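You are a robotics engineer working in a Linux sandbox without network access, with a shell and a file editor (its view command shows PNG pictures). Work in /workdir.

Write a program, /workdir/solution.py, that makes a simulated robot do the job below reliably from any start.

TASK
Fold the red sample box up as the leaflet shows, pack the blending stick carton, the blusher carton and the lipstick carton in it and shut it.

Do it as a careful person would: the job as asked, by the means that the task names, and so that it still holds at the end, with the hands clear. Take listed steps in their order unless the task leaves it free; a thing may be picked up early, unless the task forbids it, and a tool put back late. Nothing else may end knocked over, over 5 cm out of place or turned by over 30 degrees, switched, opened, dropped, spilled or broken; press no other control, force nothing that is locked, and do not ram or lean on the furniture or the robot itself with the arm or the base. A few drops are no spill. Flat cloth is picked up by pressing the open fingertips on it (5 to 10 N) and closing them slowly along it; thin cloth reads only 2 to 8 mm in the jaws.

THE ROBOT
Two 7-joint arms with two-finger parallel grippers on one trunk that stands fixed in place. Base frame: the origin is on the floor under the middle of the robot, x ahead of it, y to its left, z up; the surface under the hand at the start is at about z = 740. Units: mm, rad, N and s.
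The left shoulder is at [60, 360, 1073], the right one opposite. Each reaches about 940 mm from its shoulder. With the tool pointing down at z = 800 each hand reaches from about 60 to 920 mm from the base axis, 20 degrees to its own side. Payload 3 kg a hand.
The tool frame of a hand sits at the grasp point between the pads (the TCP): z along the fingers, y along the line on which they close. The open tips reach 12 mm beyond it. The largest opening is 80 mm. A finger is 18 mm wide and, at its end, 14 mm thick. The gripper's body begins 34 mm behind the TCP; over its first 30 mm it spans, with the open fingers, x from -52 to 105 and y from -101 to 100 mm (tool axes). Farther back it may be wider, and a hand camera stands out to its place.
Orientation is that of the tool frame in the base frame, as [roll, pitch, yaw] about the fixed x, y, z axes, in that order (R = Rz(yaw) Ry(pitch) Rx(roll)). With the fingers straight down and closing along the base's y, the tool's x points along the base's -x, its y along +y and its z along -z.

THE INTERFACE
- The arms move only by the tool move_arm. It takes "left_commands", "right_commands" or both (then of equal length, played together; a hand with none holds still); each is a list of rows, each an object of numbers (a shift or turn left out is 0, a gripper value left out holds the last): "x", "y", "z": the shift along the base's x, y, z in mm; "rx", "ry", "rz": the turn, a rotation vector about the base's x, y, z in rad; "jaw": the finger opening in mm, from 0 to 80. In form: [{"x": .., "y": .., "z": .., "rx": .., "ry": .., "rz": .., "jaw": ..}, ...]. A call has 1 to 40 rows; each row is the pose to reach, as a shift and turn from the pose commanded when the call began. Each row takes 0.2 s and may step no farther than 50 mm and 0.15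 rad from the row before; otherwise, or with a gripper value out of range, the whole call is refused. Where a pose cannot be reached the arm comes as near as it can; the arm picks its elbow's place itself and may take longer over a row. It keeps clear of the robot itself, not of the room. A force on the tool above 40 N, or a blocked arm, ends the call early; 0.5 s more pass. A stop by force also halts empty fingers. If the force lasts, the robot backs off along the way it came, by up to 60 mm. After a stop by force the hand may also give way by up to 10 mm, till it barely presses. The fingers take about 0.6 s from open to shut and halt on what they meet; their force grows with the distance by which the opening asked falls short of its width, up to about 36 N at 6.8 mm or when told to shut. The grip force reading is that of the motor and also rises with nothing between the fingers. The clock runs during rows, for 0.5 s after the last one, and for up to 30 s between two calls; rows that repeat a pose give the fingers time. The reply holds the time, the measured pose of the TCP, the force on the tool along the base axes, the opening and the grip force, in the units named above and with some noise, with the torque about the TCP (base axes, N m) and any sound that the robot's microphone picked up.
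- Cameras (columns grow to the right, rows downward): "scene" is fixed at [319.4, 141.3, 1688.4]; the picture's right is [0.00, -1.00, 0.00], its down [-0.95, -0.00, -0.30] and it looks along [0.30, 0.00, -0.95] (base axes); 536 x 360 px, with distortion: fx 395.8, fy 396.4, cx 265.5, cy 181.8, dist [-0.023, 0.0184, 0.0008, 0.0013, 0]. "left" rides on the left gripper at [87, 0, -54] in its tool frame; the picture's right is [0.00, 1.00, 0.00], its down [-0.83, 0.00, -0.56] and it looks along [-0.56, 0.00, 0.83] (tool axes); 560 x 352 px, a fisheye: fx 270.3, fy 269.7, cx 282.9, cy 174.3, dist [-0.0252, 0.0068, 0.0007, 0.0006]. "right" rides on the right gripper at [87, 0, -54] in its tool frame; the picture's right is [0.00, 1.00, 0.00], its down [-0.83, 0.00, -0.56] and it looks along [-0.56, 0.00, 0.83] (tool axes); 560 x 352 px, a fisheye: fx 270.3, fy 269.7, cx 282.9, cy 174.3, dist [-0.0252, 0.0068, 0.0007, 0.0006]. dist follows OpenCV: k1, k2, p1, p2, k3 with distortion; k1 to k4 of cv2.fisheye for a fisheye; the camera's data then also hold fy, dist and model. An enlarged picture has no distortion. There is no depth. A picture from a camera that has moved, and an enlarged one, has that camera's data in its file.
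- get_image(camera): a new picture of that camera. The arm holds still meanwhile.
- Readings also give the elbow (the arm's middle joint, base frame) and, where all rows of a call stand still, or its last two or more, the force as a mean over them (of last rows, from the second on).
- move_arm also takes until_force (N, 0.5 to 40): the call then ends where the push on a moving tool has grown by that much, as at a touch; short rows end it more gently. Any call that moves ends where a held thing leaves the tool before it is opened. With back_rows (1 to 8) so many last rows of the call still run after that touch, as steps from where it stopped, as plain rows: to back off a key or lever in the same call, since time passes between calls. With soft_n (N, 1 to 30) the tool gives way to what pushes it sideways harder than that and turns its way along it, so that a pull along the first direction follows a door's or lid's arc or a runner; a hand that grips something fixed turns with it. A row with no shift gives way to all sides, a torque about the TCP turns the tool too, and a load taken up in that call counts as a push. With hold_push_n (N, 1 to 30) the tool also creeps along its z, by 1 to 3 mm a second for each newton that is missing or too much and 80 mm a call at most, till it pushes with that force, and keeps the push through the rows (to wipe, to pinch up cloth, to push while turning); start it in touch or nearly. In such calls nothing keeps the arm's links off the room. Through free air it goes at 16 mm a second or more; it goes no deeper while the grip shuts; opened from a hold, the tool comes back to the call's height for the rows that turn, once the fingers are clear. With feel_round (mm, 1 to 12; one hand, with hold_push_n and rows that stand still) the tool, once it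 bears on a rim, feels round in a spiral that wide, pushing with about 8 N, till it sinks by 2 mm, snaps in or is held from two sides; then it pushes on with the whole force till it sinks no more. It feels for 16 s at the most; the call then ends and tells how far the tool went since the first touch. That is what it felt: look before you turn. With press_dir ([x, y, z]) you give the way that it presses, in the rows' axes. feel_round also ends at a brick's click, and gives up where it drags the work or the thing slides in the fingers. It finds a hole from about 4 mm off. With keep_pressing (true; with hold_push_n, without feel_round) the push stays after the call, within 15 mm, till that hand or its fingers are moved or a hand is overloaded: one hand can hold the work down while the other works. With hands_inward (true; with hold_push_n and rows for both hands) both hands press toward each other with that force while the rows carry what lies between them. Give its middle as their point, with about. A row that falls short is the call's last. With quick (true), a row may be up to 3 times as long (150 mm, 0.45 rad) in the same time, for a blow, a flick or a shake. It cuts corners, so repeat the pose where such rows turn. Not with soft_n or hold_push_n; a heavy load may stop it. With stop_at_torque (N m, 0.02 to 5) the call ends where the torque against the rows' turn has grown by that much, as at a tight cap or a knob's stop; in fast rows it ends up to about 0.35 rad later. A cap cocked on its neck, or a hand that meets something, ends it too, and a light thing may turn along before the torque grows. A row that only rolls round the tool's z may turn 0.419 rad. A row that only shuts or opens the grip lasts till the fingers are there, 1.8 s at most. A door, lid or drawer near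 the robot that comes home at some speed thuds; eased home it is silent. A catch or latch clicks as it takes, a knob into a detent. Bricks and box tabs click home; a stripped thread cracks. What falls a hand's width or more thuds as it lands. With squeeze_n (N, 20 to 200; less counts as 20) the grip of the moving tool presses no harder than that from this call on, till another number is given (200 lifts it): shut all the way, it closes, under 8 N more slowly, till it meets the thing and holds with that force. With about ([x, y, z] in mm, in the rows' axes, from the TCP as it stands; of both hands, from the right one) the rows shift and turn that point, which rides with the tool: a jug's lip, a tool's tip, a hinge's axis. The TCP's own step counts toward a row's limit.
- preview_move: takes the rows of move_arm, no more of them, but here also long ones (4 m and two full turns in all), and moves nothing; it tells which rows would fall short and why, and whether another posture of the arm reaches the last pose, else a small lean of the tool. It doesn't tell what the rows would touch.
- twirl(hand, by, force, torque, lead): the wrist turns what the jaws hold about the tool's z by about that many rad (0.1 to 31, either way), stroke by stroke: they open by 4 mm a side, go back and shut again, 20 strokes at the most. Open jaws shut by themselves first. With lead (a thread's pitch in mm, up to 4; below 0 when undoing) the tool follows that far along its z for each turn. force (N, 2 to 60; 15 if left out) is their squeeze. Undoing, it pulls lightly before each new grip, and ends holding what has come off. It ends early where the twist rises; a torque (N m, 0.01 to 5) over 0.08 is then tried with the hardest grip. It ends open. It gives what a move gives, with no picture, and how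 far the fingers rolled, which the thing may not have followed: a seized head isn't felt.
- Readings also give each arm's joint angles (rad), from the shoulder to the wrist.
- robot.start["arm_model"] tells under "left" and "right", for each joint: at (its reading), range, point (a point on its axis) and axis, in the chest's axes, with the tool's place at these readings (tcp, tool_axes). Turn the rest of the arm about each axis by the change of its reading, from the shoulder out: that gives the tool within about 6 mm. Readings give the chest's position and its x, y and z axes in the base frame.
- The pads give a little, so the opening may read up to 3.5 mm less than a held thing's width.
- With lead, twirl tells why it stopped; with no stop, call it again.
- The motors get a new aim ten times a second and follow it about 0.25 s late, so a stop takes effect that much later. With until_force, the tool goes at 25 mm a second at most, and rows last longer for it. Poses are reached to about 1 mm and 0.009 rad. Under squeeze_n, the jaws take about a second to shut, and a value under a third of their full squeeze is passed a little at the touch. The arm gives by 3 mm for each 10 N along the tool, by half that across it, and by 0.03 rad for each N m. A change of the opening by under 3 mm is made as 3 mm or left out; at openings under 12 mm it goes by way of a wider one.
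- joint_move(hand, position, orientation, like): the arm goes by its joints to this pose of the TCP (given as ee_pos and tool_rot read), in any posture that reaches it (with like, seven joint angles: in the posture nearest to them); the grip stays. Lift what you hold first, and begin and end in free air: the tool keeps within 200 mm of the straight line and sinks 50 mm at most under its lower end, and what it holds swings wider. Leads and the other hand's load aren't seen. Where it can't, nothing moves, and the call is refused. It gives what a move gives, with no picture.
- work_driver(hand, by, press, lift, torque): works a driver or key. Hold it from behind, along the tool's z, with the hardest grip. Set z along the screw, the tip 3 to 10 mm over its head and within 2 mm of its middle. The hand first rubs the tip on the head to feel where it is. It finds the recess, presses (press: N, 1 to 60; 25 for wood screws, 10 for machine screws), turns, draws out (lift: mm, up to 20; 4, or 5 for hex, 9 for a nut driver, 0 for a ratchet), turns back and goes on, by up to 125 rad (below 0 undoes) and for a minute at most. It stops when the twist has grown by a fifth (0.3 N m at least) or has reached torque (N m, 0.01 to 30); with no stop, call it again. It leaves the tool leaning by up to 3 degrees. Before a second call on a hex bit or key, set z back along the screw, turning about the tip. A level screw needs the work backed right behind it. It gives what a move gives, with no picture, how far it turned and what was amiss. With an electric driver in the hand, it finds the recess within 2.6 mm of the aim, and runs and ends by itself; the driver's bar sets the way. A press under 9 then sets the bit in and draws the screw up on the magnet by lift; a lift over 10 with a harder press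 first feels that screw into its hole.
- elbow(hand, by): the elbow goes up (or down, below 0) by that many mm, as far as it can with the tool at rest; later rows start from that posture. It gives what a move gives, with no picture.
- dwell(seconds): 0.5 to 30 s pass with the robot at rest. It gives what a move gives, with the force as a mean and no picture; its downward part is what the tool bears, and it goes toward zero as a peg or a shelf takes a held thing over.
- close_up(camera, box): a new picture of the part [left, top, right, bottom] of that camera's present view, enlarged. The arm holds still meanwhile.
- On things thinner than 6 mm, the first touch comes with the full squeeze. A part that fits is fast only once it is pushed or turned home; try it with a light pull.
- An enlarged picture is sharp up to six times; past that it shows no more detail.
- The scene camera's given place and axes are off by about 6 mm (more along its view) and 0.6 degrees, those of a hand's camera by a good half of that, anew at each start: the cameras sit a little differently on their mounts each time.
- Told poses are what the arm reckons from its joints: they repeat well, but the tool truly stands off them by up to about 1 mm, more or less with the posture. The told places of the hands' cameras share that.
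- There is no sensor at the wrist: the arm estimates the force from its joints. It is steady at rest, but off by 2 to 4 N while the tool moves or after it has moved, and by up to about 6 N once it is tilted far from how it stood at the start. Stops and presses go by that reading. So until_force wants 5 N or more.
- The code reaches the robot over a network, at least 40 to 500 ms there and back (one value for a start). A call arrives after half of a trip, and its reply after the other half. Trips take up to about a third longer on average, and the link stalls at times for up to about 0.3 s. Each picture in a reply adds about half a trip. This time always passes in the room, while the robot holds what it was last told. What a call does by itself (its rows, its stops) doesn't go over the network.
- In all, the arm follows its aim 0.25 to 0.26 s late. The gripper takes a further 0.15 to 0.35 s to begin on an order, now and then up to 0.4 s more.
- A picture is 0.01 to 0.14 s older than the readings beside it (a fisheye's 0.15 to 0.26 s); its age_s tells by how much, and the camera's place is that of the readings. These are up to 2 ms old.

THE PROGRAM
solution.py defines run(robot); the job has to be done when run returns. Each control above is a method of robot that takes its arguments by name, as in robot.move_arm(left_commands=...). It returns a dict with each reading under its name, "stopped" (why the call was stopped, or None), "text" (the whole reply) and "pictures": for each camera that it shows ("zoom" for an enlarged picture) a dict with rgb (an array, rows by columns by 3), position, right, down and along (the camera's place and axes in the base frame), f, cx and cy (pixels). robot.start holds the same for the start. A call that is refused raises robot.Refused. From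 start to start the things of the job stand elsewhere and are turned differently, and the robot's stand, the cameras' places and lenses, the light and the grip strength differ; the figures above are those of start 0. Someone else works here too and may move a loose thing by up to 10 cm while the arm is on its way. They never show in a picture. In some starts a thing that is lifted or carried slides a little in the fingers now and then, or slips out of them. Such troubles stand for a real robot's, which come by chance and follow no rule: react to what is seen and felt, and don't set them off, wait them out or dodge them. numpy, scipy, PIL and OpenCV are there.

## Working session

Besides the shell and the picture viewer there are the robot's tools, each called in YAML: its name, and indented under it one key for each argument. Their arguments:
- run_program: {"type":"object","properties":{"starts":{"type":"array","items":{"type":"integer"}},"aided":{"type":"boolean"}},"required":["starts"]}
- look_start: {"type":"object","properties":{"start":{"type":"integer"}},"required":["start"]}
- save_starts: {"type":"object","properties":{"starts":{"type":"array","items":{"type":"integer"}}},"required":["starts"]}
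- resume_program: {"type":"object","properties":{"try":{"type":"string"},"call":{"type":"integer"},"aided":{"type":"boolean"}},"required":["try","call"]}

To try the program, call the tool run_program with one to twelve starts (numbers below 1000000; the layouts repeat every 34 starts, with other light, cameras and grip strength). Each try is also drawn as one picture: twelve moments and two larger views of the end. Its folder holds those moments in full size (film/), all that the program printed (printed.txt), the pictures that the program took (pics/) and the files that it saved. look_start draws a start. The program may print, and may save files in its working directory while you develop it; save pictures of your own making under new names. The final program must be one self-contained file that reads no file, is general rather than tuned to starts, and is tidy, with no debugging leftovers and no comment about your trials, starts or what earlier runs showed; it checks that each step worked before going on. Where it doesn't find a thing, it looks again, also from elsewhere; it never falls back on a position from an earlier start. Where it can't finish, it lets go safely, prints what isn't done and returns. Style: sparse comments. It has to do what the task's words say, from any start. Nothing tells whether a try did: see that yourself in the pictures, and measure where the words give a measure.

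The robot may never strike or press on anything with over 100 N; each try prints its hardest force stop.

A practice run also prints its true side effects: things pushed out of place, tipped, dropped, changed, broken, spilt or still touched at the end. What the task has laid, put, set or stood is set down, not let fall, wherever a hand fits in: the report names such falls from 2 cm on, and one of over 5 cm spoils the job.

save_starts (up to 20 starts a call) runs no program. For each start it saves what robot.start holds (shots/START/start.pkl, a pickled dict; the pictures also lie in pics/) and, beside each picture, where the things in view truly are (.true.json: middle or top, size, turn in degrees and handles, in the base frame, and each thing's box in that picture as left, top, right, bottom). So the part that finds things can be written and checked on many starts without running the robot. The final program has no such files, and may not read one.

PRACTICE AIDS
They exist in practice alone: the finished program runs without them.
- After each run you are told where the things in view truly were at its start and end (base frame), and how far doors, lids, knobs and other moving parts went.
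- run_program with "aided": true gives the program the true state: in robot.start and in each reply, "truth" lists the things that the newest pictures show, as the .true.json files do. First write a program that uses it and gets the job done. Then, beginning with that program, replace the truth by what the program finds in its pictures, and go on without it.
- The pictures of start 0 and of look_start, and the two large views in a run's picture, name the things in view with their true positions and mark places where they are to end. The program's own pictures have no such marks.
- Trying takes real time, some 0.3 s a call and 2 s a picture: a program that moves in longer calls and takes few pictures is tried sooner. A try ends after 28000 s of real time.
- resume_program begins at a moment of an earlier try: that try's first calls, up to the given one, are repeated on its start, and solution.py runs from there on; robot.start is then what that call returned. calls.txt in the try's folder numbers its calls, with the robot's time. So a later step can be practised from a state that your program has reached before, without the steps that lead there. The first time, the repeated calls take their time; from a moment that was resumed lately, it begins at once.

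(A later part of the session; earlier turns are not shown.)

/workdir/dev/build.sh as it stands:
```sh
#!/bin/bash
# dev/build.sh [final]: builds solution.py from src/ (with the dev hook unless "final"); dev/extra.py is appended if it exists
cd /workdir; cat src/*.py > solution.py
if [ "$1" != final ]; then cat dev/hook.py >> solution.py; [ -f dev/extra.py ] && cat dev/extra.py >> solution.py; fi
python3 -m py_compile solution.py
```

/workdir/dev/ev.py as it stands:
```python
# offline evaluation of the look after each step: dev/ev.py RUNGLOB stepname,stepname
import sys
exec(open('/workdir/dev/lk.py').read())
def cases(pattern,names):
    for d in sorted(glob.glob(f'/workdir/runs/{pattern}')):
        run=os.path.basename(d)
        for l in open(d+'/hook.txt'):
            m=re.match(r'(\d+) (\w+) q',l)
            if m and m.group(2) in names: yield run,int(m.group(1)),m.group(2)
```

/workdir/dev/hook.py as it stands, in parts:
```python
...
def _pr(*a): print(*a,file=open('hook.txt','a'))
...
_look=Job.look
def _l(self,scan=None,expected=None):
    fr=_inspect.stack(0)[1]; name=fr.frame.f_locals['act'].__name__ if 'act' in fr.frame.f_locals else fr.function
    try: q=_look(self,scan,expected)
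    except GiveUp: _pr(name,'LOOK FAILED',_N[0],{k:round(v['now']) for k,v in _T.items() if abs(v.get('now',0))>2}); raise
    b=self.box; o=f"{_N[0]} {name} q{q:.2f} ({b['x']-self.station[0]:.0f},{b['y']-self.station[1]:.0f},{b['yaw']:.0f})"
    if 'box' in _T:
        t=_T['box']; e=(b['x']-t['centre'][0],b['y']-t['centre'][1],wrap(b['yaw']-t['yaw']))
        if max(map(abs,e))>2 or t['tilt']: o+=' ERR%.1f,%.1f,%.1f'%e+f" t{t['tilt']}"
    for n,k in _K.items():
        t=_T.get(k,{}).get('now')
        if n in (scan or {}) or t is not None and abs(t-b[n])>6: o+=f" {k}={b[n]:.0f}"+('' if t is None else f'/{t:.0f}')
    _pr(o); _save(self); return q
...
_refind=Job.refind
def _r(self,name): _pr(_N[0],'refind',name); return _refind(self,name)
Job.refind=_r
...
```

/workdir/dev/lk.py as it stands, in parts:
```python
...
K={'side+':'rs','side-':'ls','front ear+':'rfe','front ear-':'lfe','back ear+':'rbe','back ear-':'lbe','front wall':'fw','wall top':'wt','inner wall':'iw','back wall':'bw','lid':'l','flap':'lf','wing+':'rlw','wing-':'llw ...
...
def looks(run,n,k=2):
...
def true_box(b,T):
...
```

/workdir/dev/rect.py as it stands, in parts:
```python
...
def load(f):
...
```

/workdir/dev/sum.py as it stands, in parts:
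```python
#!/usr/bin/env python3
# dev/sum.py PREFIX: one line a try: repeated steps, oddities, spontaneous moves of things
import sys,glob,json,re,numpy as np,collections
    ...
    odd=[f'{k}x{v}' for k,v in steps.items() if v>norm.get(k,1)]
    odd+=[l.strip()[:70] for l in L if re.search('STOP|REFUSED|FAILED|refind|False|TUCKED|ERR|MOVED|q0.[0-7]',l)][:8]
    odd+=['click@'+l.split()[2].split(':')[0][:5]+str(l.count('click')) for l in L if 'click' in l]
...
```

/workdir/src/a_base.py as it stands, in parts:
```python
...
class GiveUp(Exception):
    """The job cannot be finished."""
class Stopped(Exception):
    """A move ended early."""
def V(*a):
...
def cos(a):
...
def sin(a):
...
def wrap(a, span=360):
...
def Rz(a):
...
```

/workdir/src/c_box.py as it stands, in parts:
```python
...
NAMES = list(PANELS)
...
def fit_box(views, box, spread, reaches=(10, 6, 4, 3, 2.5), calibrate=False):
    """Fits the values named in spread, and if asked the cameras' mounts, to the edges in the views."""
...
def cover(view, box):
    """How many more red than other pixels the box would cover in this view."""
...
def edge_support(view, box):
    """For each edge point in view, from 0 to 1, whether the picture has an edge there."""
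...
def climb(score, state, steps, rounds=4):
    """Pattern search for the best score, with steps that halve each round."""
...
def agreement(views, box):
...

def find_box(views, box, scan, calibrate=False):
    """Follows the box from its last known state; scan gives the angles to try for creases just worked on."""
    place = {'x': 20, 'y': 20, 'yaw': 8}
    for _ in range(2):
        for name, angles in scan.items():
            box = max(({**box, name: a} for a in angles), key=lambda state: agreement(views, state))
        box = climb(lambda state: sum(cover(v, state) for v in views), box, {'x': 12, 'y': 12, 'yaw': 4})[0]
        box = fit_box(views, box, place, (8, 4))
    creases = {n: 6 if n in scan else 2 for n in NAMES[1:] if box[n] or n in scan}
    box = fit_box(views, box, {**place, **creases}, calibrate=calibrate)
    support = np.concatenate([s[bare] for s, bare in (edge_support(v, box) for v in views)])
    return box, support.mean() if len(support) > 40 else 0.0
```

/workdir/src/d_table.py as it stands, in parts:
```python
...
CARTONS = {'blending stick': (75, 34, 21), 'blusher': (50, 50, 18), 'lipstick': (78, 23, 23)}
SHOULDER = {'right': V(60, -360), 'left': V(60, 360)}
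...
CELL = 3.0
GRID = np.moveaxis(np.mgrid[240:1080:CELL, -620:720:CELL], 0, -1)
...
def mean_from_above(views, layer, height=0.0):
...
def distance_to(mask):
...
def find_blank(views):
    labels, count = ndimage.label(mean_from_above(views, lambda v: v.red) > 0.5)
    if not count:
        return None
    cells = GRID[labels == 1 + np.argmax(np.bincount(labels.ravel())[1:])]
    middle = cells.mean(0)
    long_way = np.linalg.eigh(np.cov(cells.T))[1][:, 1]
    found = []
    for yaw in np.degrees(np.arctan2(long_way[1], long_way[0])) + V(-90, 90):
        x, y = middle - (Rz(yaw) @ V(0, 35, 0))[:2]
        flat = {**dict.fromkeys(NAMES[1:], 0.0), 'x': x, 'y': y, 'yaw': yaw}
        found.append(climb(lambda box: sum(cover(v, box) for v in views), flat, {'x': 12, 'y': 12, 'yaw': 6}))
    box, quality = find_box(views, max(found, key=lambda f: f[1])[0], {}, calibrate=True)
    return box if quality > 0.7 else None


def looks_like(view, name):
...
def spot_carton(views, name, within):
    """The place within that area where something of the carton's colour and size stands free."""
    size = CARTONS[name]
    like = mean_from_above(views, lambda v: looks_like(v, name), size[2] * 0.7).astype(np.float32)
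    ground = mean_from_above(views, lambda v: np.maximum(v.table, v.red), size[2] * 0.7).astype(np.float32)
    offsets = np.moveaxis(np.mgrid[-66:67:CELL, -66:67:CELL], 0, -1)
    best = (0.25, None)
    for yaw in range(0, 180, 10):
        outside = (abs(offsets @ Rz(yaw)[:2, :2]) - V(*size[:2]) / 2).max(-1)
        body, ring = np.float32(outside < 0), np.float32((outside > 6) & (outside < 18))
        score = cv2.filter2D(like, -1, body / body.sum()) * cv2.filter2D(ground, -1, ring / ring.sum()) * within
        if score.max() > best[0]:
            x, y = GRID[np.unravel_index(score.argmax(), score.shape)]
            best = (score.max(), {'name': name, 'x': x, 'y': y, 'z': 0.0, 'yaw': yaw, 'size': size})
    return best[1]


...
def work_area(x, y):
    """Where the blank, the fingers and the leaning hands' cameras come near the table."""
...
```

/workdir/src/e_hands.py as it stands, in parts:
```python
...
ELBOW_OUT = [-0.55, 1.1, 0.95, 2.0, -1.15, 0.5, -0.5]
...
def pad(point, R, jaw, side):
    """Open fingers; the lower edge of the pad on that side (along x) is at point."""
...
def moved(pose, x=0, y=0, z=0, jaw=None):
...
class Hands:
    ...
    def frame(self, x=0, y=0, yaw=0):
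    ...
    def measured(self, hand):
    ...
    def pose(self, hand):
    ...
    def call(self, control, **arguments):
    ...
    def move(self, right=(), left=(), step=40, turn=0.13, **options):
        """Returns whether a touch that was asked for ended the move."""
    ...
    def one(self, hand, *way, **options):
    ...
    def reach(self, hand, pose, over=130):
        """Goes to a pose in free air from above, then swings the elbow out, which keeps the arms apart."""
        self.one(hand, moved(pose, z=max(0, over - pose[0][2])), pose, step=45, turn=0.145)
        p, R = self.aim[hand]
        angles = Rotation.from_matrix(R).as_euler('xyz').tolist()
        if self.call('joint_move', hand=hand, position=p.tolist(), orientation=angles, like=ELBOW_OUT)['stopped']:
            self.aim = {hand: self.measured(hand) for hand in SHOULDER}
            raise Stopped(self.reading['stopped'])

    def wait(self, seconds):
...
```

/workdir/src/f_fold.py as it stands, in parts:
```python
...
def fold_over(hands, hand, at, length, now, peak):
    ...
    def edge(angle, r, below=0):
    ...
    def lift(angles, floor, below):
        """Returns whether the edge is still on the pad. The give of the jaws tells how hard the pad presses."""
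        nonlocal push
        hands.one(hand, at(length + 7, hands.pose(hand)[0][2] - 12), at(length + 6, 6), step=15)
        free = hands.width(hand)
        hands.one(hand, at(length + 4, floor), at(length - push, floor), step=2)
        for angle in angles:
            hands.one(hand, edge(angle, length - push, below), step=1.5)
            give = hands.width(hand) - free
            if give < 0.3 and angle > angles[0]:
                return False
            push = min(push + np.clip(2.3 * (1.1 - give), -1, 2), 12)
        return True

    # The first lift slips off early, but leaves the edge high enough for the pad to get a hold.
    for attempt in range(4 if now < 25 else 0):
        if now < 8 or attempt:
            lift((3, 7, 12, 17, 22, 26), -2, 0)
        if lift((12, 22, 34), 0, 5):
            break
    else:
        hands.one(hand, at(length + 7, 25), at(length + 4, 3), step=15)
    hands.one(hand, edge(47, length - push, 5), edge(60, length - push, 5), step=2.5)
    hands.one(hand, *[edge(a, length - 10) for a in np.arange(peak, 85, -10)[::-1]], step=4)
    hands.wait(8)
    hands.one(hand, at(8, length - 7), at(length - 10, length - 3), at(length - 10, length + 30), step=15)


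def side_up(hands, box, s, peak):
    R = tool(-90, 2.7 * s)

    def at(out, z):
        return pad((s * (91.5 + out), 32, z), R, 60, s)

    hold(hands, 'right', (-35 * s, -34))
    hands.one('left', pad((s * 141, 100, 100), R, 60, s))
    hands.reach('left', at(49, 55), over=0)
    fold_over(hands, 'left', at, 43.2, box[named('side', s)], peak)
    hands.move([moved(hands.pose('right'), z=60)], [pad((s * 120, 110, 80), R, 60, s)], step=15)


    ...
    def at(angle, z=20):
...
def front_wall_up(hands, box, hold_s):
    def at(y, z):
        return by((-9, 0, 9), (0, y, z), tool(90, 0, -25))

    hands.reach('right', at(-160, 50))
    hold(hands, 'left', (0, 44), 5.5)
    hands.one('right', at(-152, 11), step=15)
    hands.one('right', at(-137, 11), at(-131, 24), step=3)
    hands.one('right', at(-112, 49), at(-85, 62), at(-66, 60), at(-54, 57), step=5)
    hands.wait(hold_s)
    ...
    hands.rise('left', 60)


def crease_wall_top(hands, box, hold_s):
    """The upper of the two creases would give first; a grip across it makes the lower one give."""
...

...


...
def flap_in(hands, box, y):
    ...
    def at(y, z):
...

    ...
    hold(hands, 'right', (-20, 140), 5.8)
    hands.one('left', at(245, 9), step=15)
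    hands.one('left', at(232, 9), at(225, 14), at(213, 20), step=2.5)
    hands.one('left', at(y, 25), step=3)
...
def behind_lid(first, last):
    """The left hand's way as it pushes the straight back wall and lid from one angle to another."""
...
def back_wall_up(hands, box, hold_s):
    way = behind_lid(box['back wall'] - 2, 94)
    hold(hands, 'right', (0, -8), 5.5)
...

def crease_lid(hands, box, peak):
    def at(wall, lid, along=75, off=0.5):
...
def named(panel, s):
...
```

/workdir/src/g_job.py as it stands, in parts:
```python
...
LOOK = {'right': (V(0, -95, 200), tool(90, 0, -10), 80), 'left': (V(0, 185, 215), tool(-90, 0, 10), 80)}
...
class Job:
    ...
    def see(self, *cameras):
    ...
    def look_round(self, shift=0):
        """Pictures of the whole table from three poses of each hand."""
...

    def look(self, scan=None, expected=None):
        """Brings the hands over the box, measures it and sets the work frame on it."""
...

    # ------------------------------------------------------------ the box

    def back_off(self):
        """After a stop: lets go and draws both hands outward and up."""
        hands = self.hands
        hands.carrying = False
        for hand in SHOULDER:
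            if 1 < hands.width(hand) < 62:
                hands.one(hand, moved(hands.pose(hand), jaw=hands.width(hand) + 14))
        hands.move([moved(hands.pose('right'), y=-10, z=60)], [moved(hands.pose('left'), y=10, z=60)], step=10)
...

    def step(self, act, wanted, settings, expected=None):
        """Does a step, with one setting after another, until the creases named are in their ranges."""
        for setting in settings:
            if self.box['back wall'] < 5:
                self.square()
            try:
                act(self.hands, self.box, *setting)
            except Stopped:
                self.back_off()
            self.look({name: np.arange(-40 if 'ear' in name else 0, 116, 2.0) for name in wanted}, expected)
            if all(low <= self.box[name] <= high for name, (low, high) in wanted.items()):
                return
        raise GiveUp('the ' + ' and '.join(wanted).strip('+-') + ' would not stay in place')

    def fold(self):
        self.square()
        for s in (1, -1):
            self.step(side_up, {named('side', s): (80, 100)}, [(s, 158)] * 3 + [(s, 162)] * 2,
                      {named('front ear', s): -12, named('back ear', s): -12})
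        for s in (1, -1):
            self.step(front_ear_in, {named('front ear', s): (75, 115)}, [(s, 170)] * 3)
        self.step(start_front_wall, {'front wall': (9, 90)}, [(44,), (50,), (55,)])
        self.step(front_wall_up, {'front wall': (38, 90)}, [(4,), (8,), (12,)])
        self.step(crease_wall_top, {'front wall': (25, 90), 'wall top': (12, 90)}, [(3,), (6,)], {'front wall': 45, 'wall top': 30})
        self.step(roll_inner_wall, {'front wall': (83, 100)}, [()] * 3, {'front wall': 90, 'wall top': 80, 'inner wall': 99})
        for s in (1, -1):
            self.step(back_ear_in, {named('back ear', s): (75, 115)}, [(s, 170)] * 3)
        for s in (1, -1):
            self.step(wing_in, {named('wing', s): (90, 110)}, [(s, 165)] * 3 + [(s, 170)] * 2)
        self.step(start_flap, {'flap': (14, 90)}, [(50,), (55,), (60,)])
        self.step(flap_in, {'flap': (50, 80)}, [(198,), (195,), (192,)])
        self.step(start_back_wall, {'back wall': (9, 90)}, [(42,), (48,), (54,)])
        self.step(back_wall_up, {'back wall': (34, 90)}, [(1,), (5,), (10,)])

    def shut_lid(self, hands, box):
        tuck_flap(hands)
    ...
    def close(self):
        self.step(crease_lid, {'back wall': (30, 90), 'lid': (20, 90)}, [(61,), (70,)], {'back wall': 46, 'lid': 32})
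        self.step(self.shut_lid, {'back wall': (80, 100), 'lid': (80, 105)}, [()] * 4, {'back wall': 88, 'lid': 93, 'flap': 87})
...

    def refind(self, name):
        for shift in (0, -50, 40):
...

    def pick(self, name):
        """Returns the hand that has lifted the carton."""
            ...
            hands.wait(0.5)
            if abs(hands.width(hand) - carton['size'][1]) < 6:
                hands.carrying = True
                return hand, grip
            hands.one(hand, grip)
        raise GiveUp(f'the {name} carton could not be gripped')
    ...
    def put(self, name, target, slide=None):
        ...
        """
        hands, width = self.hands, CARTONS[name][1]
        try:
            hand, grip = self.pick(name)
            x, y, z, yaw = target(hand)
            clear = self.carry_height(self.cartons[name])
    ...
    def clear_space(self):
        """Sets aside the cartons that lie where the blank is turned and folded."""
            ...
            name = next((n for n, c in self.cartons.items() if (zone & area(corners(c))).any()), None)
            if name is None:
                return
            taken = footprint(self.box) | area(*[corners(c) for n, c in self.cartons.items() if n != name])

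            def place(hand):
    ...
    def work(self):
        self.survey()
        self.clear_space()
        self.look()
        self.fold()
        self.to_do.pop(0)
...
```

```bash
cd /workdir; python3 - <<'EOF'
import re
def sub(f,a,b,n=1):
    s=open(f).read(); assert s.count(a)>=1,(f,a); assert n!=1 or s.count(a)==1,(f,a,s.count(a)); open(f,'w').write(s.replace(a,b))
f='src/f_fold.py'
sub(f,"""        nonlocal push
        hands.one(hand, at(length + 7, hands""","""        nonlocal push
        push = max(6, push - 2)
        hands.one(hand, at(length + 7, hands""")
sub(f,"push = min(push + np.clip(2.3 * (1.1 - give), -1, 2), 12)","push = min(push + np.clip(2.3 * (1.6 - give), 0.3, 2), 12)")
sub(f,"if lift((12, 22, 34), 0, 5):","if lift((12, 22, 34, 47), 0, 5):")
sub(f,"    hands.one(hand, edge(47, length - push, 5), edge(60, length - push, 5), step=2.5)\n","    hands.one(hand, edge(47, length - push, 5), edge(60, length - push, 5), step=2.5)\n")
sub(f,"""    hands.one('right', at(-152, 11), step=15)
    hands.one('right', at(-137, 11), at(-131, 24), step=3)""","""    hands.one('right', at(-152, 13), step=15)
    hands.one('right', at(-137, 13), at(-131, 24), step=3)""")
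sub(f,"""    hands.one('left', at(245, 9), step=15)
    hands.one('left', at(232, 9), at(225, 14)""","""    hands.one('left', at(245, 11), step=15)
    hands.one('left', at(232, 11), at(225, 14)""")
sub(f,"way = behind_lid(box['back wall'] - 2, 94)","way = behind_lid(max(11, box['back wall'] - 8), 94)")
sub(f,"    hands.one('left', pad((s * 141, 100, 100), R, 60, s))\n","    hands.reach('left', pad((s * 141, 100, 100), R, 60, s))\n")
f='src/e_hands.py'
sub(f,'''        """Goes to a pose in free air from above, then swings the elbow out, which keeps the arms apart."""
        self.one(hand, moved(pose, z=max(0, over - pose[0][2])), pose, step=45, turn=0.145)
        p, R = self.aim[hand]
        angles = Rotation.from_matrix(R).as_euler('xyz').tolist()
        if self.call('joint_move', hand=hand, position=p.tolist(), orientation=angles, like=ELBOW_OUT)['stopped']:
            self.aim = {hand: self.measured(hand) for hand in SHOULDER}
            raise Stopped(self.reading['stopped'])
''','''        """Goes to a pose in free air from above, with the elbow swung out, which keeps the arms apart."""
        for rise in sorted({max(0, over - pose[0][2]), 0}, reverse=True):
            self.one(hand, moved(pose, z=rise), step=45, turn=0.145)
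            p, R = self.aim[hand]
            angles = Rotation.from_matrix(R).as_euler('xyz').tolist()
            if self.call('joint_move', hand=hand, position=p.tolist(), orientation=angles, like=ELBOW_OUT)['stopped']:
                self.aim = {hand: self.measured(hand) for hand in SHOULDER}
                raise Stopped(self.reading['stopped'])
''')
EOF
grep -n "side_up\|wing_in" runs/054_start*/hook.txt | grep -v STOP | awk '{print $1,$2,$NF}' | sed 's/runs.054_start//; s/.hook.txt:[0-9]*//' | awk '{split($1,a,":"); printf "%s%s %s ", (a[1]!=p?"\n"a[1]": ":""), a[2], $3; p=a[1]}'
```

```text
35: 137 rs=87/86 167 ls=90/87 358 rlw=98/95 387 llw=97/94 
36: 119 rs=10/11 141 rs=88/87 171 ls=89/86 365 rlw=4/5 394 rlw=99/96 423 llw=98/95 
37: 150 rs=86/86 212 ls=8 242 ls=90/87 437 rlw=96/94 479 llw=96/94 
38: 155 rs=86/86 185 ls=87/86 381 rlw=97/94 410 llw=95/93 
40: 163 rs=12/11 185 rs=88/88 227 ls=11 249 ls=88/87 425 rlw=9/5 446 rlw=96/97 488 llw=97/95 
41: 165 rs=88/86 191 ls=87/85 384 rlw=98/96 413 llw=98/95 
42: 142 rs=87/86 172 ls=87/86 375 rlw=99/96 404 llw=96/94 
43: 197 rs=0 261 rs=87/86 326 ls=89/86 542 rlw=1/0 579 rlw=4/4 621 rlw=97/94 650 llw=99/96 
44: 152 rs=88/86 182 ls=87/86 362 rlw=96/94 391 llw=99/96 
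59: 154 rs=87/86 184 ls=86/86 377 rlw=99/96 406 llw=96/94 
```

```bash
cd /workdir; cat >> dev/ev.py <<'EOF'
class _Stub(Job):
    def __init__(s): s.L=[]
    def square(s): pass
    def step(s,act,wanted,settings,expected=None): s.L.append((act.__name__,wanted,expected))
_j=_Stub(); _j.fold(); _j.close(); STEPS=_j.L
def step_of(name,line):
    c=[s for s in STEPS if s[0]==name]
    if len(c)>1: c=[s for s in c if any(f' {K[n]}=' in line for n in s[1])]
    return c[0] if c else (name,{},None)
def all_cases(pattern,names=None):
    for d in sorted(glob.glob(f'/workdir/runs/{pattern}')):
        run=os.path.basename(d)
        for l in open(d+'/hook.txt'):
            m=re.match(r'(\d+) (\w+) q',l)
            if m and (names is None or m.group(2) in names): yield (run,int(m.group(1)),*step_of(m.group(2),l))
EOF
cat > /tmp/t3.py <<'EOF'
exec(open('/workdir/dev/ev.py').read())
import itertools,sys
def find2(views, box, scan, calibrate=False):
    place = {'x': 20, 'y': 20, 'yaw': 8}
    def settle(box):
        box = climb(lambda state: sum(cover(v, state) for v in views), box, {'x': 12, 'y': 12, 'yaw': 4})[0]
        return fit_box(views, box, place, (8, 4))
    def best(states): return max(states,key=lambda s:agreement(views,s))
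    for i in range(2):
        if len(scan)>1:
            box=best({**box,**{n:box[n]+d for n,d in zip(scan,ds)}} for ds in itertools.product(range(-24,25,4),repeat=len(scan)))
        for name, angles in scan.items():
            box = best({**box, name: a} for a in angles)
        box=settle(box)
    creases = {n: 6 if n in scan else 2 for n in NAMES[1:] if box[n] or n in scan}
    box = fit_box(views, box, {**place, **creases}, calibrate=calibrate)
    support = np.concatenate([s[bare] for s, bare in (edge_support(v, box) for v in views)])
    return box, support.mean() if len(support) > 40 else 0.0
for run,n,name,wanted,exp in all_cases(sys.argv[1],['crease_lid','shut_lid','crease_wall_top']):
    vs,st,prev,T=looks(run,n); tb=true_box(st['box'],T)
    scan={k:np.arange(-40 if 'ear' in k else 0,116,2.0) for k in wanted}
    o=f"{run} {n} {name} true {[round(tb[k]) for k in wanted]}"
    for f in (find_box,find2):
        t=time.time(); R=[f(vs,g,scan) for g in ({**prev['box'],**exp},prev['box'])]
        o+=' | '+' '.join(f"{[round(b[k]) for k in wanted]} {q:.2f} {agreement(vs,b):.0f}" for b,q in R)+' %.0fs'%(time.time()-t)
    print(o,flush=True)
EOF
(python3 /tmp/t3.py '054_start[35]*' > /tmp/o1 &  python3 /tmp/t3.py '054_start4*' > /tmp/o2; wait); cat /tmp/o1 /tmp/o2 | sed 's/054_start//; s/, /,/g'
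```

```text
35 253 crease_wall_top true [42,31] | [43,31] 0.99 66210 [52,3] 0.96 65142 4s | [43,31] 0.99 66182 [43,31] 0.99 66207 9s
35 560 crease_lid true [50,33] | [49,35] 0.97 29881 [64,12] 0.96 29415 4s | [49,35] 0.97 29881 [49,35] 0.97 29894 9s
35 587 shut_lid true [87,94] | [90,87] 0.99 30461 [91,86] 0.99 30747 4s | [90,87] 0.99 30469 [91,86] 0.99 30722 9s
36 271 crease_wall_top true [43,31] | [43,31] 0.99 64535 [55,-2] 0.95 63492 4s | [43,31] 0.99 64546 [43,31] 0.99 64543 9s
36 579 crease_lid true [50,33] | [50,33] 0.97 30081 [52,30] 0.96 30060 4s | [50,33] 0.97 30081 [51,32] 0.96 30062 9s
36 606 shut_lid true [87,93] | [89,87] 0.98 29810 [90,87] 0.99 30006 4s | [89,87] 0.98 29802 [90,86] 0.99 30027 10s
37 328 crease_wall_top true [42,30] | [43,30] 0.99 66750 [54,0] 0.96 65755 4s | [43,30] 0.99 66758 [43,30] 0.99 66760 10s
37 625 crease_lid true [50,33] | [51,33] 0.98 30004 [67,9] 0.96 29461 4s | [51,33] 0.98 30013 [51,33] 0.98 30015 9s
37 652 shut_lid true [89,94] | [91,85] 0.99 30040 [92,85] 0.99 30133 4s | [91,85] 0.99 30037 [92,85] 0.99 30145 10s
38 284 crease_wall_top true [44,32] | [44,33] 0.99 66400 [56,-3] 0.94 65356 4s | [44,33] 0.99 66400 [44,33] 0.99 66400 10s
38 583 crease_lid true [50,33] | [50,34] 0.96 30145 [63,14] 0.96 29724 4s | [50,34] 0.96 30127 [50,34] 0.96 30135 9s
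38 610 shut_lid true [87,93] | [88,88] 0.98 30480 [88,88] 0.94 30382 4s | [88,88] 0.98 30462 [88,88] 0.94 30378 9s
59 283 crease_wall_top true [45,31] | [46,31] 0.99 64174 [59,-8] 0.94 63105 4s | [46,32] 0.99 64173 [46,31] 0.99 64174 9s
59 552 crease_lid true [50,33] | [50,34] 0.97 30064 [64,11] 0.97 29608 4s | [50,34] 0.97 30064 [50,34] 0.97 30061 10s
59 579 shut_lid true [87,93] | [87,88] 0.99 30106 [87,88] 0.95 30016 4s | [87,88] 0.99 30112 [88,88] 0.95 30013 10s
40 335 crease_wall_top true [45,32] | [44,33] 0.96 65254 [58,-7] 0.89 64121 4s | [44,33] 0.96 65254 [44,33] 0.96 65254 9s
40 647 crease_lid true [50,33] | [50,33] 0.96 28764 [52,31] 0.96 28789 4s | [51,33] 0.96 28777 [50,33] 0.96 28771 9s
40 674 shut_lid true [87,92] | [89,87] 0.99 30679 [89,87] 0.95 30607 4s | [89,87] 0.99 30688 [89,87] 0.95 30606 9s
41 290 crease_wall_top true [43,31] | [43,32] 0.99 68464 [54,0] 0.96 67395 4s | [43,32] 0.99 68451 [43,32] 0.99 68464 9s
41 559 crease_lid true [50,33] | [50,34] 0.99 31078 [51,32] 0.99 31055 4s | [50,34] 0.99 31078 [50,34] 0.99 31082 10s
41 586 shut_lid true [87,93] | [88,88] 0.98 31101 [88,88] 0.98 31286 4s | [88,88] 0.98 31098 [88,88] 0.98 31290 10s
42 284 crease_wall_top true [43,31] | [44,31] 0.99 66197 [56,-3] 0.94 65089 4s | [44,31] 0.99 66197 [44,31] 0.99 66197 9s
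42 550 crease_lid true [50,33] | [51,33] 0.98 30043 [65,11] 0.98 29631 4s | [51,33] 0.98 30046 [51,33] 0.98 30052 9s
42 565 crease_lid true [50,37] | [52,38] 0.98 30180 [60,25] 0.97 29879 4s | [51,38] 0.98 30182 [51,38] 0.98 30192 9s
42 592 shut_lid true [87,94] | [87,88] 0.99 31062 [91,85] 0.99 31302 4s | [87,88] 0.99 31061 [87,88] 0.95 30953 10s
43 412 crease_wall_top true [44,30] | [44,30] 0.99 67630 [54,0] 0.96 66643 4s | [44,30] 0.99 67634 [44,30] 0.99 67633 9s
43 830 crease_lid true [50,33] | [50,35] 0.99 30303 [65,11] 0.99 29911 4s | [50,35] 0.99 30301 [50,35] 0.99 30300 9s
43 845 crease_lid true [51,38] | [50,40] 0.97 29874 [62,21] 0.97 29586 4s | [50,40] 0.97 29866 [50,40] 0.97 29872 9s
43 872 shut_lid true [87,92] | [89,87] 0.99 31209 [89,87] 0.99 31207 4s | [89,87] 0.99 31209 [89,87] 0.99 31209 10s
44 268 crease_wall_top true [44,30] | [45,30] 0.99 65333 [56,-2] 0.95 64318 4s | [45,30] 0.99 65333 [45,30] 0.99 65335 10s
44 550 crease_lid true [49,33] | [51,33] 0.98 29843 [63,14] 0.98 29521 4s | [51,33] 0.98 29848 [51,33] 0.98 29840 10s
44 577 shut_lid true [52,52] | [33,79] 0.70 25977 [63,38] 0.97 28602 4s | [51,56] 0.97 28854 [51,56] 0.97 28857 10s
44 604 shut_lid true [52,56] | [50,64] 0.95 29182 [63,44] 0.97 29162 4s | [52,59] 0.96 29220 [52,58] 0.97 29348 10s
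44 631 shut_lid true [51,56] | [25,91] 0.53 25068 [59,49] 0.97 29352 5s | [48,64] 0.93 29307 [59,49] 0.97 29357 10s
44 658 shut_lid true [52,56] | [23,93] 0.51 24725 [59,49] 0.97 29819 5s | [47,65] 0.92 29730 [59,50] 0.97 29815 10s
```

```bash
cd /workdir; python3 - <<'EOF'
def sub(f,a,b,n=1):
    s=open(f).read(); assert s.count(a)>=1,(f,a); assert n!=1 or s.count(a)==1,(f,a,s.count(a)); open(f,'w').write(s.replace(a,b))
f='src/c_box.py'
s=open(f).read(); i=s.index('def find_box(')
s=s[:i]+'''def shift_box(views, box, steps=(12, 12, 4)):
    return climb(lambda state: sum(cover(v, state) for v in views), box, dict(zip(('x', 'y', 'yaw'), steps)))[0]


def find_box(views, box, scan=(), calibrate=False):
    """Follows the box from a guess; scan names the creases just worked on. Also gives the share of edges seen."""
    def best(states):
        return max(states, key=lambda state: agreement(views, state))

    place = {'x': 20, 'y': 20, 'yaw': 8}
    far = shift_box(views, box, (48, 48, 16))
    if np.hypot(far['x'] - box['x'], far['y'] - box['y']) > 25 or abs(far['yaw'] - box['yaw']) > 8:
        box = best([box, far])
    for _ in range(2):
        if len(scan) > 1:
            box = best({**box, **{name: box[name] + change for name, change in zip(scan, changes)}}
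                       for changes in itertools.product(range(-24, 25, 4), repeat=len(scan)))
        for name in scan:
            box = best({**box, name: angle} for angle in range(-40 if 'ear' in name else 0, 116, 2))
        box = fit_box(views, shift_box(views, box), place, (8, 4))
    creases = {n: 6 if n in scan else 2 for n in NAMES[1:] if box[n] or n in scan}
    box = fit_box(views, box, {**place, **creases}, calibrate=calibrate)
    support = np.concatenate([s[bare] for s, bare in (edge_support(v, box) for v in views)])
    return box, support.mean() if len(support) > 40 else 0.0


'''
open(f,'w').write(s)
sub('src/a_base.py','import re\n','import itertools\nimport re\n')
sub('src/d_table.py',"""        found.append(climb(lambda box: sum(cover(v, box) for v in views), flat, {'x': 12, 'y': 12, 'yaw': 6}))
    box, quality = find_box(views, max(found, key=lambda f: f[1])[0], {}, calibrate=True)
""","""        found.append(shift_box(views, flat, (12, 12, 6)))
    box, quality = find_box(views, max(found, key=lambda box: sum(cover(v, box) for v in views)), calibrate=True)
""")
EOF
cat > /tmp/t4.py <<'EOF'
exec(open('/workdir/dev/ev.py').read())
import sys
rng=np.random.default_rng(int(sys.argv[2]))
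for run,n,name,wanted,exp in all_cases(sys.argv[1]):
    vs,st,prev,T=looks(run,n)
    if prev is None: prev=st
    ref=st['box']; o=f"{run[9:]} {n} {name}"
    base={**prev['box'],**({k:ref[k] for k in('x','y','yaw')} if name=='square' else {})}
    for corrupt in (0,1):
        a=rng.uniform(0,360); g0={**base,'x':base['x']+corrupt*100*cos(a),'y':base['y']+corrupt*100*sin(a),'yaw':base['yaw']+corrupt*rng.uniform(-30,30)}
        t=time.time(); R=[find_box(vs,g,list(wanted)) for g in ([{**g0,**exp},g0] if exp else [g0])]
        b,q=max(R,key=lambda f:agreement(vs,f[0]))
        bad={k:round(b[k]-ref[k]) for k in b if abs(b[k]-ref[k])>(2.5 if k in('x','y','yaw') else 5)}
        o+=f" | q{q:.2f} {bad or ''} {time.time()-t:.0f}s"
    print(o,flush=True)
EOF
(python3 /tmp/t4.py '054_start3[67]' 1 > /tmp/o1 &  python3 /tmp/t4.py '054_start4[02]' 2 > /tmp/o2; wait); cat /tmp/o1 /tmp/o2 | grep -c .;  cat /tmp/o1 /tmp/o2 | grep "{\|q0.[0-8]"; cat /tmp/o1 /tmp/o2 | grep -o "q[01].[0-9]*" | sort | uniq -c
```

```text
120
36 251 front_wall_up | q0.98  1s | q0.31 {'front wall': -31, 'y': 49} 1s
37 308 front_wall_up | q0.97  1s | q0.34 {'front wall': -33, 'y': 50} 1s
37 545 back_wall_up | q0.97  1s | q0.73  1s
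40 315 front_wall_up | q0.94  1s | q0.41 {'front wall': -23, 'y': 36} 1s
42 264 front_wall_up | q0.97  1s | q0.44 {'front wall': -22, 'y': 36} 1s
42 470 back_wall_up | q0.98  1s | q0.71  1s
42 550 crease_lid | q0.98 {'back wall': -14, 'lid': 22} 9s | q0.98 {'back wall': -14, 'lid': 22} 9s
      1 q0.31
      1 q0.34
      1 q0.41
      1 q0.44
      1 q0.71
      1 q0.73
      2 q0.91
      2 q0.92
      4 q0.94
      7 q0.95
     22 q0.96
     55 q0.97
     57 q0.98
     77 q0.99
      8 q1.00
```

```bash
cd /workdir; cat > /tmp/t5.py <<'EOF'
exec(open('/workdir/dev/ev.py').read())
import sys
def scores(views,name):
    size = CARTONS[name]
    like = mean_from_above(views, lambda v: looks_like(v, name)*(1-v.table), size[2] * 0.7).astype(np.float32)
    ground = mean_from_above(views, lambda v: np.maximum(v.table, v.red), size[2] * 0.7).astype(np.float32)
    offsets = np.moveaxis(np.mgrid[-66:67:CELL, -66:67:CELL], 0, -1); S=0
    for yaw in range(0, 180, 10):
        outside = (abs(offsets @ Rz(yaw)[:2, :2]) - V(*size[:2]) / 2).max(-1)
        body, ring = np.float32(outside < 0), np.float32((outside > 6) & (outside < 18))
        S=np.maximum(S,cv2.filter2D(like, -1, body / body.sum()) * cv2.filter2D(ground, -1, ring / ring.sum()))
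    return S
last=None
for run,n,name,wanted,exp in all_cases(sys.argv[1],['side_up','front_wall_up','roll_inner_wall','wing_in','flap_in','back_wall_up']):
    vs,st,prev,T=looks(run,n)
    tb=pickle.load(open(f'/workdir/runs/{run}/table.pkl','rb'))
    zone=work_area(*st['station'])&tb['top']; near=(distance_to(zone)<25)&tb['top']
    o=f"{run[9:]} {n} {name[:8]}"
    for nm,c in st['cartons'].items():
        S=scores(vs,nm); own=np.linalg.norm(GRID-(c['x'],c['y']),axis=-1)<45
        F=S*(near&~own); p=GRID[np.unravel_index(F.argmax(),F.shape)]-st['station']
        o+=f" | {nm[:4]} ({c['x']-st['station'][0]:.0f},{c['y']-st['station'][1]:.0f}) {S[own].max():.2f} fp {F.max():.2f}"+(f"@{p.astype(int).tolist()}" if F.max()>0.15 else '')
    print(o,flush=True)
EOF
(python3 /tmp/t5.py '054_start[35]*' 1 > /tmp/o1 &  python3 /tmp/t5.py '054_start4*' 2 > /tmp/o2; wait); cat /tmp/o1 /tmp/o2 | grep -c . ;cat /tmp/o1 /tmp/o2 | grep flap_in; echo; cat /tmp/o1 /tmp/o2 | grep -o "| [a-z]* [^|]*@[^|]*" | awk '{print $2,$6,$7}' | sort -k2 -r | head -20
```

```text
95
35 423 flap_in | blen (112,319) 0.00 fp 0.08 | blus (182,-202) 0.14 fp 0.04 | lips (124,-263) 0.00 fp 0.24@[14, 220]
36 459 flap_in | blen (142,318) 0.00 fp 0.05 | blus (96,-224) 0.00 fp 0.04 | lips (284,-124) 0.40 fp 0.28@[17, 228]
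37 515 flap_in | blen (248,195) 0.59 fp 0.07 | blus (246,-222) 0.00 fp 0.04 | lips (84,-244) 0.00 fp 0.20@[-3, 216]
38 456 flap_in | blen (-22,426) 0.00 fp 0.05 | blus (166,-176) 0.34 fp 0.12 | lips (212,-78) 0.49 fp 0.18@[-93, 219]
38 473 flap_in | blen (-22,426) 0.00 fp 0.05 | blus (166,-176) 0.34 fp 0.12 | lips (212,-78) 0.49 fp 0.28@[-15, 219]
59 442 flap_in | blen (271,357) 0.00 fp 0.04 | blus (282,-131) 0.37 fp 0.04 | lips (208,-177) 0.19 fp 0.21@[-24, 228]
40 520 flap_in | blen (129,300) 0.00 fp 0.08 | blus (210,-214) 0.03 fp 0.04 | lips (111,-207) 0.00 fp 0.19@[-93, 210]
40 537 flap_in | blen (129,300) 0.00 fp 0.07 | blus (210,-214) 0.04 fp 0.04 | lips (111,-207) 0.00 fp 0.22@[23, 216]
41 449 flap_in | blen (105,326) 0.00 fp 0.09 | blus (84,-269) 0.00 fp 0.04 | lips (174,-232) 0.00 fp 0.21@[0, 222]
42 440 flap_in | blen (-6,426) 0.00 fp 0.03 | blus (209,-112) 0.54 fp 0.14 | lips (291,-40) 0.49 fp 0.25@[-12, 225]
43 683 flap_in | blen (104,318) 0.00 fp 0.06 | blus (96,-231) 0.00 fp 0.04 | lips (186,-178) 0.27 fp 0.18@[-93, 213]
43 698 flap_in | blen (104,318) 0.00 fp 0.06 | blus (96,-231) 0.00 fp 0.04 | lips (186,-178) 0.25 fp 0.18@[-93, 216]
43 715 flap_in | blen (104,318) 0.00 fp 0.06 | blus (96,-231) 0.00 fp 0.04 | lips (186,-178) 0.26 fp 0.33@[23, 213]
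44 440 flap_in | blen (108,414) 0.00 fp 0.08 | blus (204,-159) 0.43 fp 0.12 | lips (114,-203) 0.01 fp 0.23@[11, 219]

lips 0.33@[23, 213]
lips 0.31@[-6, 108]
lips 0.29@[32, 114]
lips 0.28@[5, 105]
lips 0.28@[26, 111]
lips 0.28@[17, 228]
lips 0.28@[-3, 111]
lips 0.28@[-15, 219]
lips 0.27@[-6, 109]
lips 0.26@[35, 114]
lips 0.25@[2, 120]
lips 0.25@[179, -132]
lips 0.25@[0, 117]
lips 0.25@[-12, 225]
lips 0.24@[179, 210]
lips 0.24@[179, 210]
lips 0.24@[179, 207]
lips 0.24@[179, 204]
lips 0.24@[179, 195]
lips 0.24@[176, 216]
```

```bash
cd /workdir; cat > /tmp/sub.py <<'EOF'
def sub(f,a,b,n=1):
    s=open(f).read(); assert s.count(a)>=1,(f,a); assert n!=1 or s.count(a)==1,(f,a,s.count(a)); open(f,'w').write(s.replace(a,b))
def between(f,a,b,new):
    s=open(f).read(); i=s.index(a); j=s.index(b,i+1); open(f,'w').write(s[:i]+new+s[j:])
EOF
cp /tmp/sub.py dev/sub.py; python3 - <<'EOF'
exec(open('/workdir/dev/sub.py').read())
f='src/g_job.py'
between(f,"    def look(self","    # ------------------------------------------------------------ the box",'''    def look(self, scan=(), expected=None):
        """Brings the hands over the box, measures it and sets the work frame on it."""
        hands, box = self.hands, self.box
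        self.lift()
        if abs(wrap(box['yaw'])) < 20:
            hands.frame(box['x'], box['y'], box['yaw'])
        else:
            hands.frame(*(V(box['x'], box['y'] - 45) + (Rz(box['yaw']) @ V(0, 40, 0))[:2]))
        guesses = [{**box, **expected}, box] if expected else [box]
        for x, z, enough in ((0, 0, 0.85), (-40, 100, 0.85), (30, 50, 0.6)):
            hands.move(*[[moved(LOOK[hand], x=x, z=z)] for hand in SHOULDER], step=45, turn=0.145)
            views = self.see('right', 'left')
            box, quality = max((find_box(views, guess, scan) for guess in guesses), key=lambda fit: agreement(views, fit[0]))
            if quality > enough:
                self.box = box
                hands.frame(box['x'], box['y'], box['yaw'])
                return quality
            guesses.append(box)
        raise GiveUp('the box does not look as it should')

''')
between(f,"    def step(self","    def fold(self",'''    def step(self, act, wanted, settings, expected=None):
        """Does a step, with one setting after another, until the creases named are in their ranges."""
        for failures, setting in enumerate(settings):
            if self.box['back wall'] < 5:
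                if failures == 2:
                    self.refind(*CARTONS)
                    self.clear_space()
                self.square()
            try:
                act(self.hands, self.box, *setting)
            except Stopped:
                self.back_off()
            self.look(list(wanted), expected)
            if all(low <= self.box[name] <= high for name, (low, high) in wanted.items()):
                return
        raise GiveUp('the ' + ' and '.join(wanted).strip('+-') + ' would not stay in place')

''')
between(f,"    def fold(self","    def shut_lid(self",'''    def fold(self):
        for s in (1, -1):
            self.step(side_up, {named('side', s): (80, 100)}, [(s, 158)] * 4 + [(s, 162)] * 2,
                      {named('front ear', s): -12, named('back ear', s): -12})
        for s in (1, -1):
            self.step(front_ear_in, {named('front ear', s): (75, 115)}, [(s, 170)] * 4)
        self.step(start_front_wall, {'front wall': (9, 90)}, [(44,), (50,), (55,), (55,)])
        self.step(front_wall_up, {'front wall': (38, 90)}, [(4,), (4,), (8,), (12,)], {'front wall': 50})
        self.step(crease_wall_top, {'front wall': (25, 90), 'wall top': (12, 90)}, [(3,), (6,), (6,)],
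                  {'front wall': 45, 'wall top': 30})
        self.step(roll_inner_wall, {'front wall': (83, 100)}, [()] * 3, {'front wall': 90, 'wall top': 80, 'inner wall': 99})
        for s in (1, -1):
            self.step(back_ear_in, {named('back ear', s): (75, 115)}, [(s, 170)] * 4)
        for s in (1, -1):
            self.step(wing_in, {named('wing', s): (90, 110)}, [(s, 165)] * 4 + [(s, 170)] * 2)
        self.step(start_flap, {'flap': (14, 90)}, [(50,), (55,), (60,), (60,)])
        self.step(flap_in, {'flap': (55, 85)}, [(198,), (198,), (195,), (192,)])
        self.step(start_back_wall, {'back wall': (9, 90)}, [(42,), (48,), (54,)])
        self.step(back_wall_up, {'back wall': (34, 90)}, [(1,), (5,), (10,)], {'back wall': 42})

''')
sub(f,"[(61,), (70,)], {'back wall': 46, 'lid': 32})","[(61,), (65,), (70,)], {'back wall': 50, 'lid': 33})")
between(f,"    def refind(self","    def pick(self",'''    def refind(self, *names):
        for shift in (0, -50, 40):
            views = self.look_round(shift)
            spotted = {name: spot_carton(views, name, self.table.top) for name in names}
            if all(spotted.values()):
                self.cartons.update({name: fit_carton(views[1:], carton)[0] for name, carton in spotted.items()})
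                return
        raise GiveUp('a carton was lost from sight')

''')
sub(f,"""            if abs(hands.width(hand) - carton['size'][1]) < 6:
                hands.carrying = True
                return hand, grip
""","""            length, *sides = carton['size']
            carton['size'] = length, *sorted(sides, key=lambda side: abs(hands.width(hand) - side))
            if abs(hands.width(hand) - carton['size'][1]) < 6:
                hands.carrying = True
                return hand, grip
            carton['size'] = length, *sides
""")
sub(f,"""        hands, width = self.hands, CARTONS[name][1]
        try:
            hand, grip = self.pick(name)
""","""        hands = self.hands
        try:
            hand, grip = self.pick(name)
            width = self.cartons[name]['size'][1]
""")
sub(f,"""            if name is None:
                return
""","""            if name is None:
                self.look()
                return
""")
sub(f,"""        self.clear_space()
        self.look()
        self.fold()""","""        self.clear_space()
        self.fold()""")
sub('src/d_table.py',"lambda v: looks_like(v, name), size[2] * 0.7)","lambda v: looks_like(v, name) * (1 - v.table), size[2] * 0.7)")
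h='dev/hook.py'
sub(h,"def _l(self,scan=None,expected=None):\n","def _l(self,scan=(),expected=None):\n    b0=self.box\n")
sub(h,"    if 'box' in _T:","    d=np.hypot(b['x']-b0['x'],b['y']-b0['y'])\n    if d>16: o+=f' JUMP{d:.0f}'\n    if 'box' in _T:")
sub(h,"def _r(self,name): _pr(_N[0],'refind',name); return _refind(self,name)","def _r(self,*name): _pr(_N[0],'refind',name); return _refind(self,*name)")
open(h,'a').write('''
_fc=fit_carton
def fit_carton(views,c):
    r,q=_fc(views,c); d=np.hypot(r['x']-c['x'],r['y']-c['y'])
    if d>12 or q<0.55: _pr('  CARTON',_N[0],_inspect.stack(0)[1].function,c['name'][:7],f'd{d:.0f} q{q:.2f}')
    return r,q
''')
sub('dev/sum.py',"ERR|MOVED|q0.[0-7]","JUMP|CARTON|MOVED|q0.[0-8]")
EOF
grep -n "flap_in" runs/054*/hook.txt | grep -o "lf=[0-9/]*" | tr '\n' ' '; rm -f dev/extra.py; dev/build.sh
```

```text
lf=64/60 lf=62/58 lf=62/56 lf=29/25 lf=69/64 lf=29/26 lf=71/66 lf=62/59 lf=64/57 lf=29/25 lf=29/25 lf=77/70 lf=62/56 lf=64/58 
```

```bash
cd /workdir; cat > /tmp/t6.py <<'EOF'
exec(open('/workdir/dev/lk.py').read())
for d in sorted(glob.glob('runs/05[34]_*')):
    run=os.path.basename(d); R=[json.loads(l) for l in open(d+'/log.jsonl')]; G=[r['n'] for r in R if r['control']=='get_image']
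    vs,st,_,T=looks(run,G[6],7); tb=pickle.load(open(d+'/table.pkl','rb')); o=run
    for nm in CARTONS:
        c=spot_carton(vs,nm,tb['top']); c,q=fit_carton(vs[1:],c); t=T[nm+' carton']['centre']; o+=f" {nm[:4]} {np.hypot(c['x']-t[0],c['y']-t[1]):.1f} q{q:.2f}"
    b=find_blank(vs); t=T['box']; print(o, 'box %.1f %.1f'%(np.hypot(b['x']-t['centre'][0],b['y']-t['centre'][1]),wrap(b['yaw']-t['yaw'])))
EOF
python3 /tmp/t6.py
```

```text
053_start0 blen 1.1 q0.87 blus 1.7 q0.97 lips 0.2 q0.67 box 1.2 -0.5
053_start13 blen 1.2 q0.87 blus 0.8 q0.96 lips 0.6 q0.72 box 0.9 -0.3
053_start23 blen 2.3 q0.89 blus 0.9 q0.97 lips 4.0 q0.57 box 0.8 0.2
053_start5 blen 0.6 q0.84 blus 1.2 q0.95 lips 0.7 q0.63 box 0.7 -0.1
054_start35 blen 0.3 q0.88 blus 0.4 q0.98 lips 1.5 q0.68 box 0.2 0.5
054_start36 blen 1.1 q0.88 blus 0.9 q0.97 lips 2.0 q0.64 box 0.5 0.1
054_start37 blen 1.0 q0.85 blus 0.0 q0.96 lips 0.4 q0.79 box 0.7 0.4
054_start38 blen 0.7 q0.87 blus 1.1 q0.84 lips 1.0 q0.65 box 0.8 -0.1
054_start40 blen 1.3 q0.86 blus 2.2 q0.97 lips 0.7 q0.73 box 0.6 -0.5
054_start41 blen 1.2 q0.91 blus 2.2 q0.74 lips 1.1 q0.67 box 1.2 0.4
054_start42 blen 0.4 q0.92 blus 1.6 q0.87 lips 0.8 q0.64 box 0.8 0.1
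054_start43 blen 1.3 q0.91 blus 1.9 q0.96 lips 0.9 q0.76 box 0.4 0.2
054_start44 blen 3.0 q0.80 blus 1.9 q0.97 lips 1.3 q0.74 box 0.9 -0.8
054_start59 blen 1.6 q0.85 blus 0.4 q0.96 lips 0.7 q0.69 box 0.7 0.5
```

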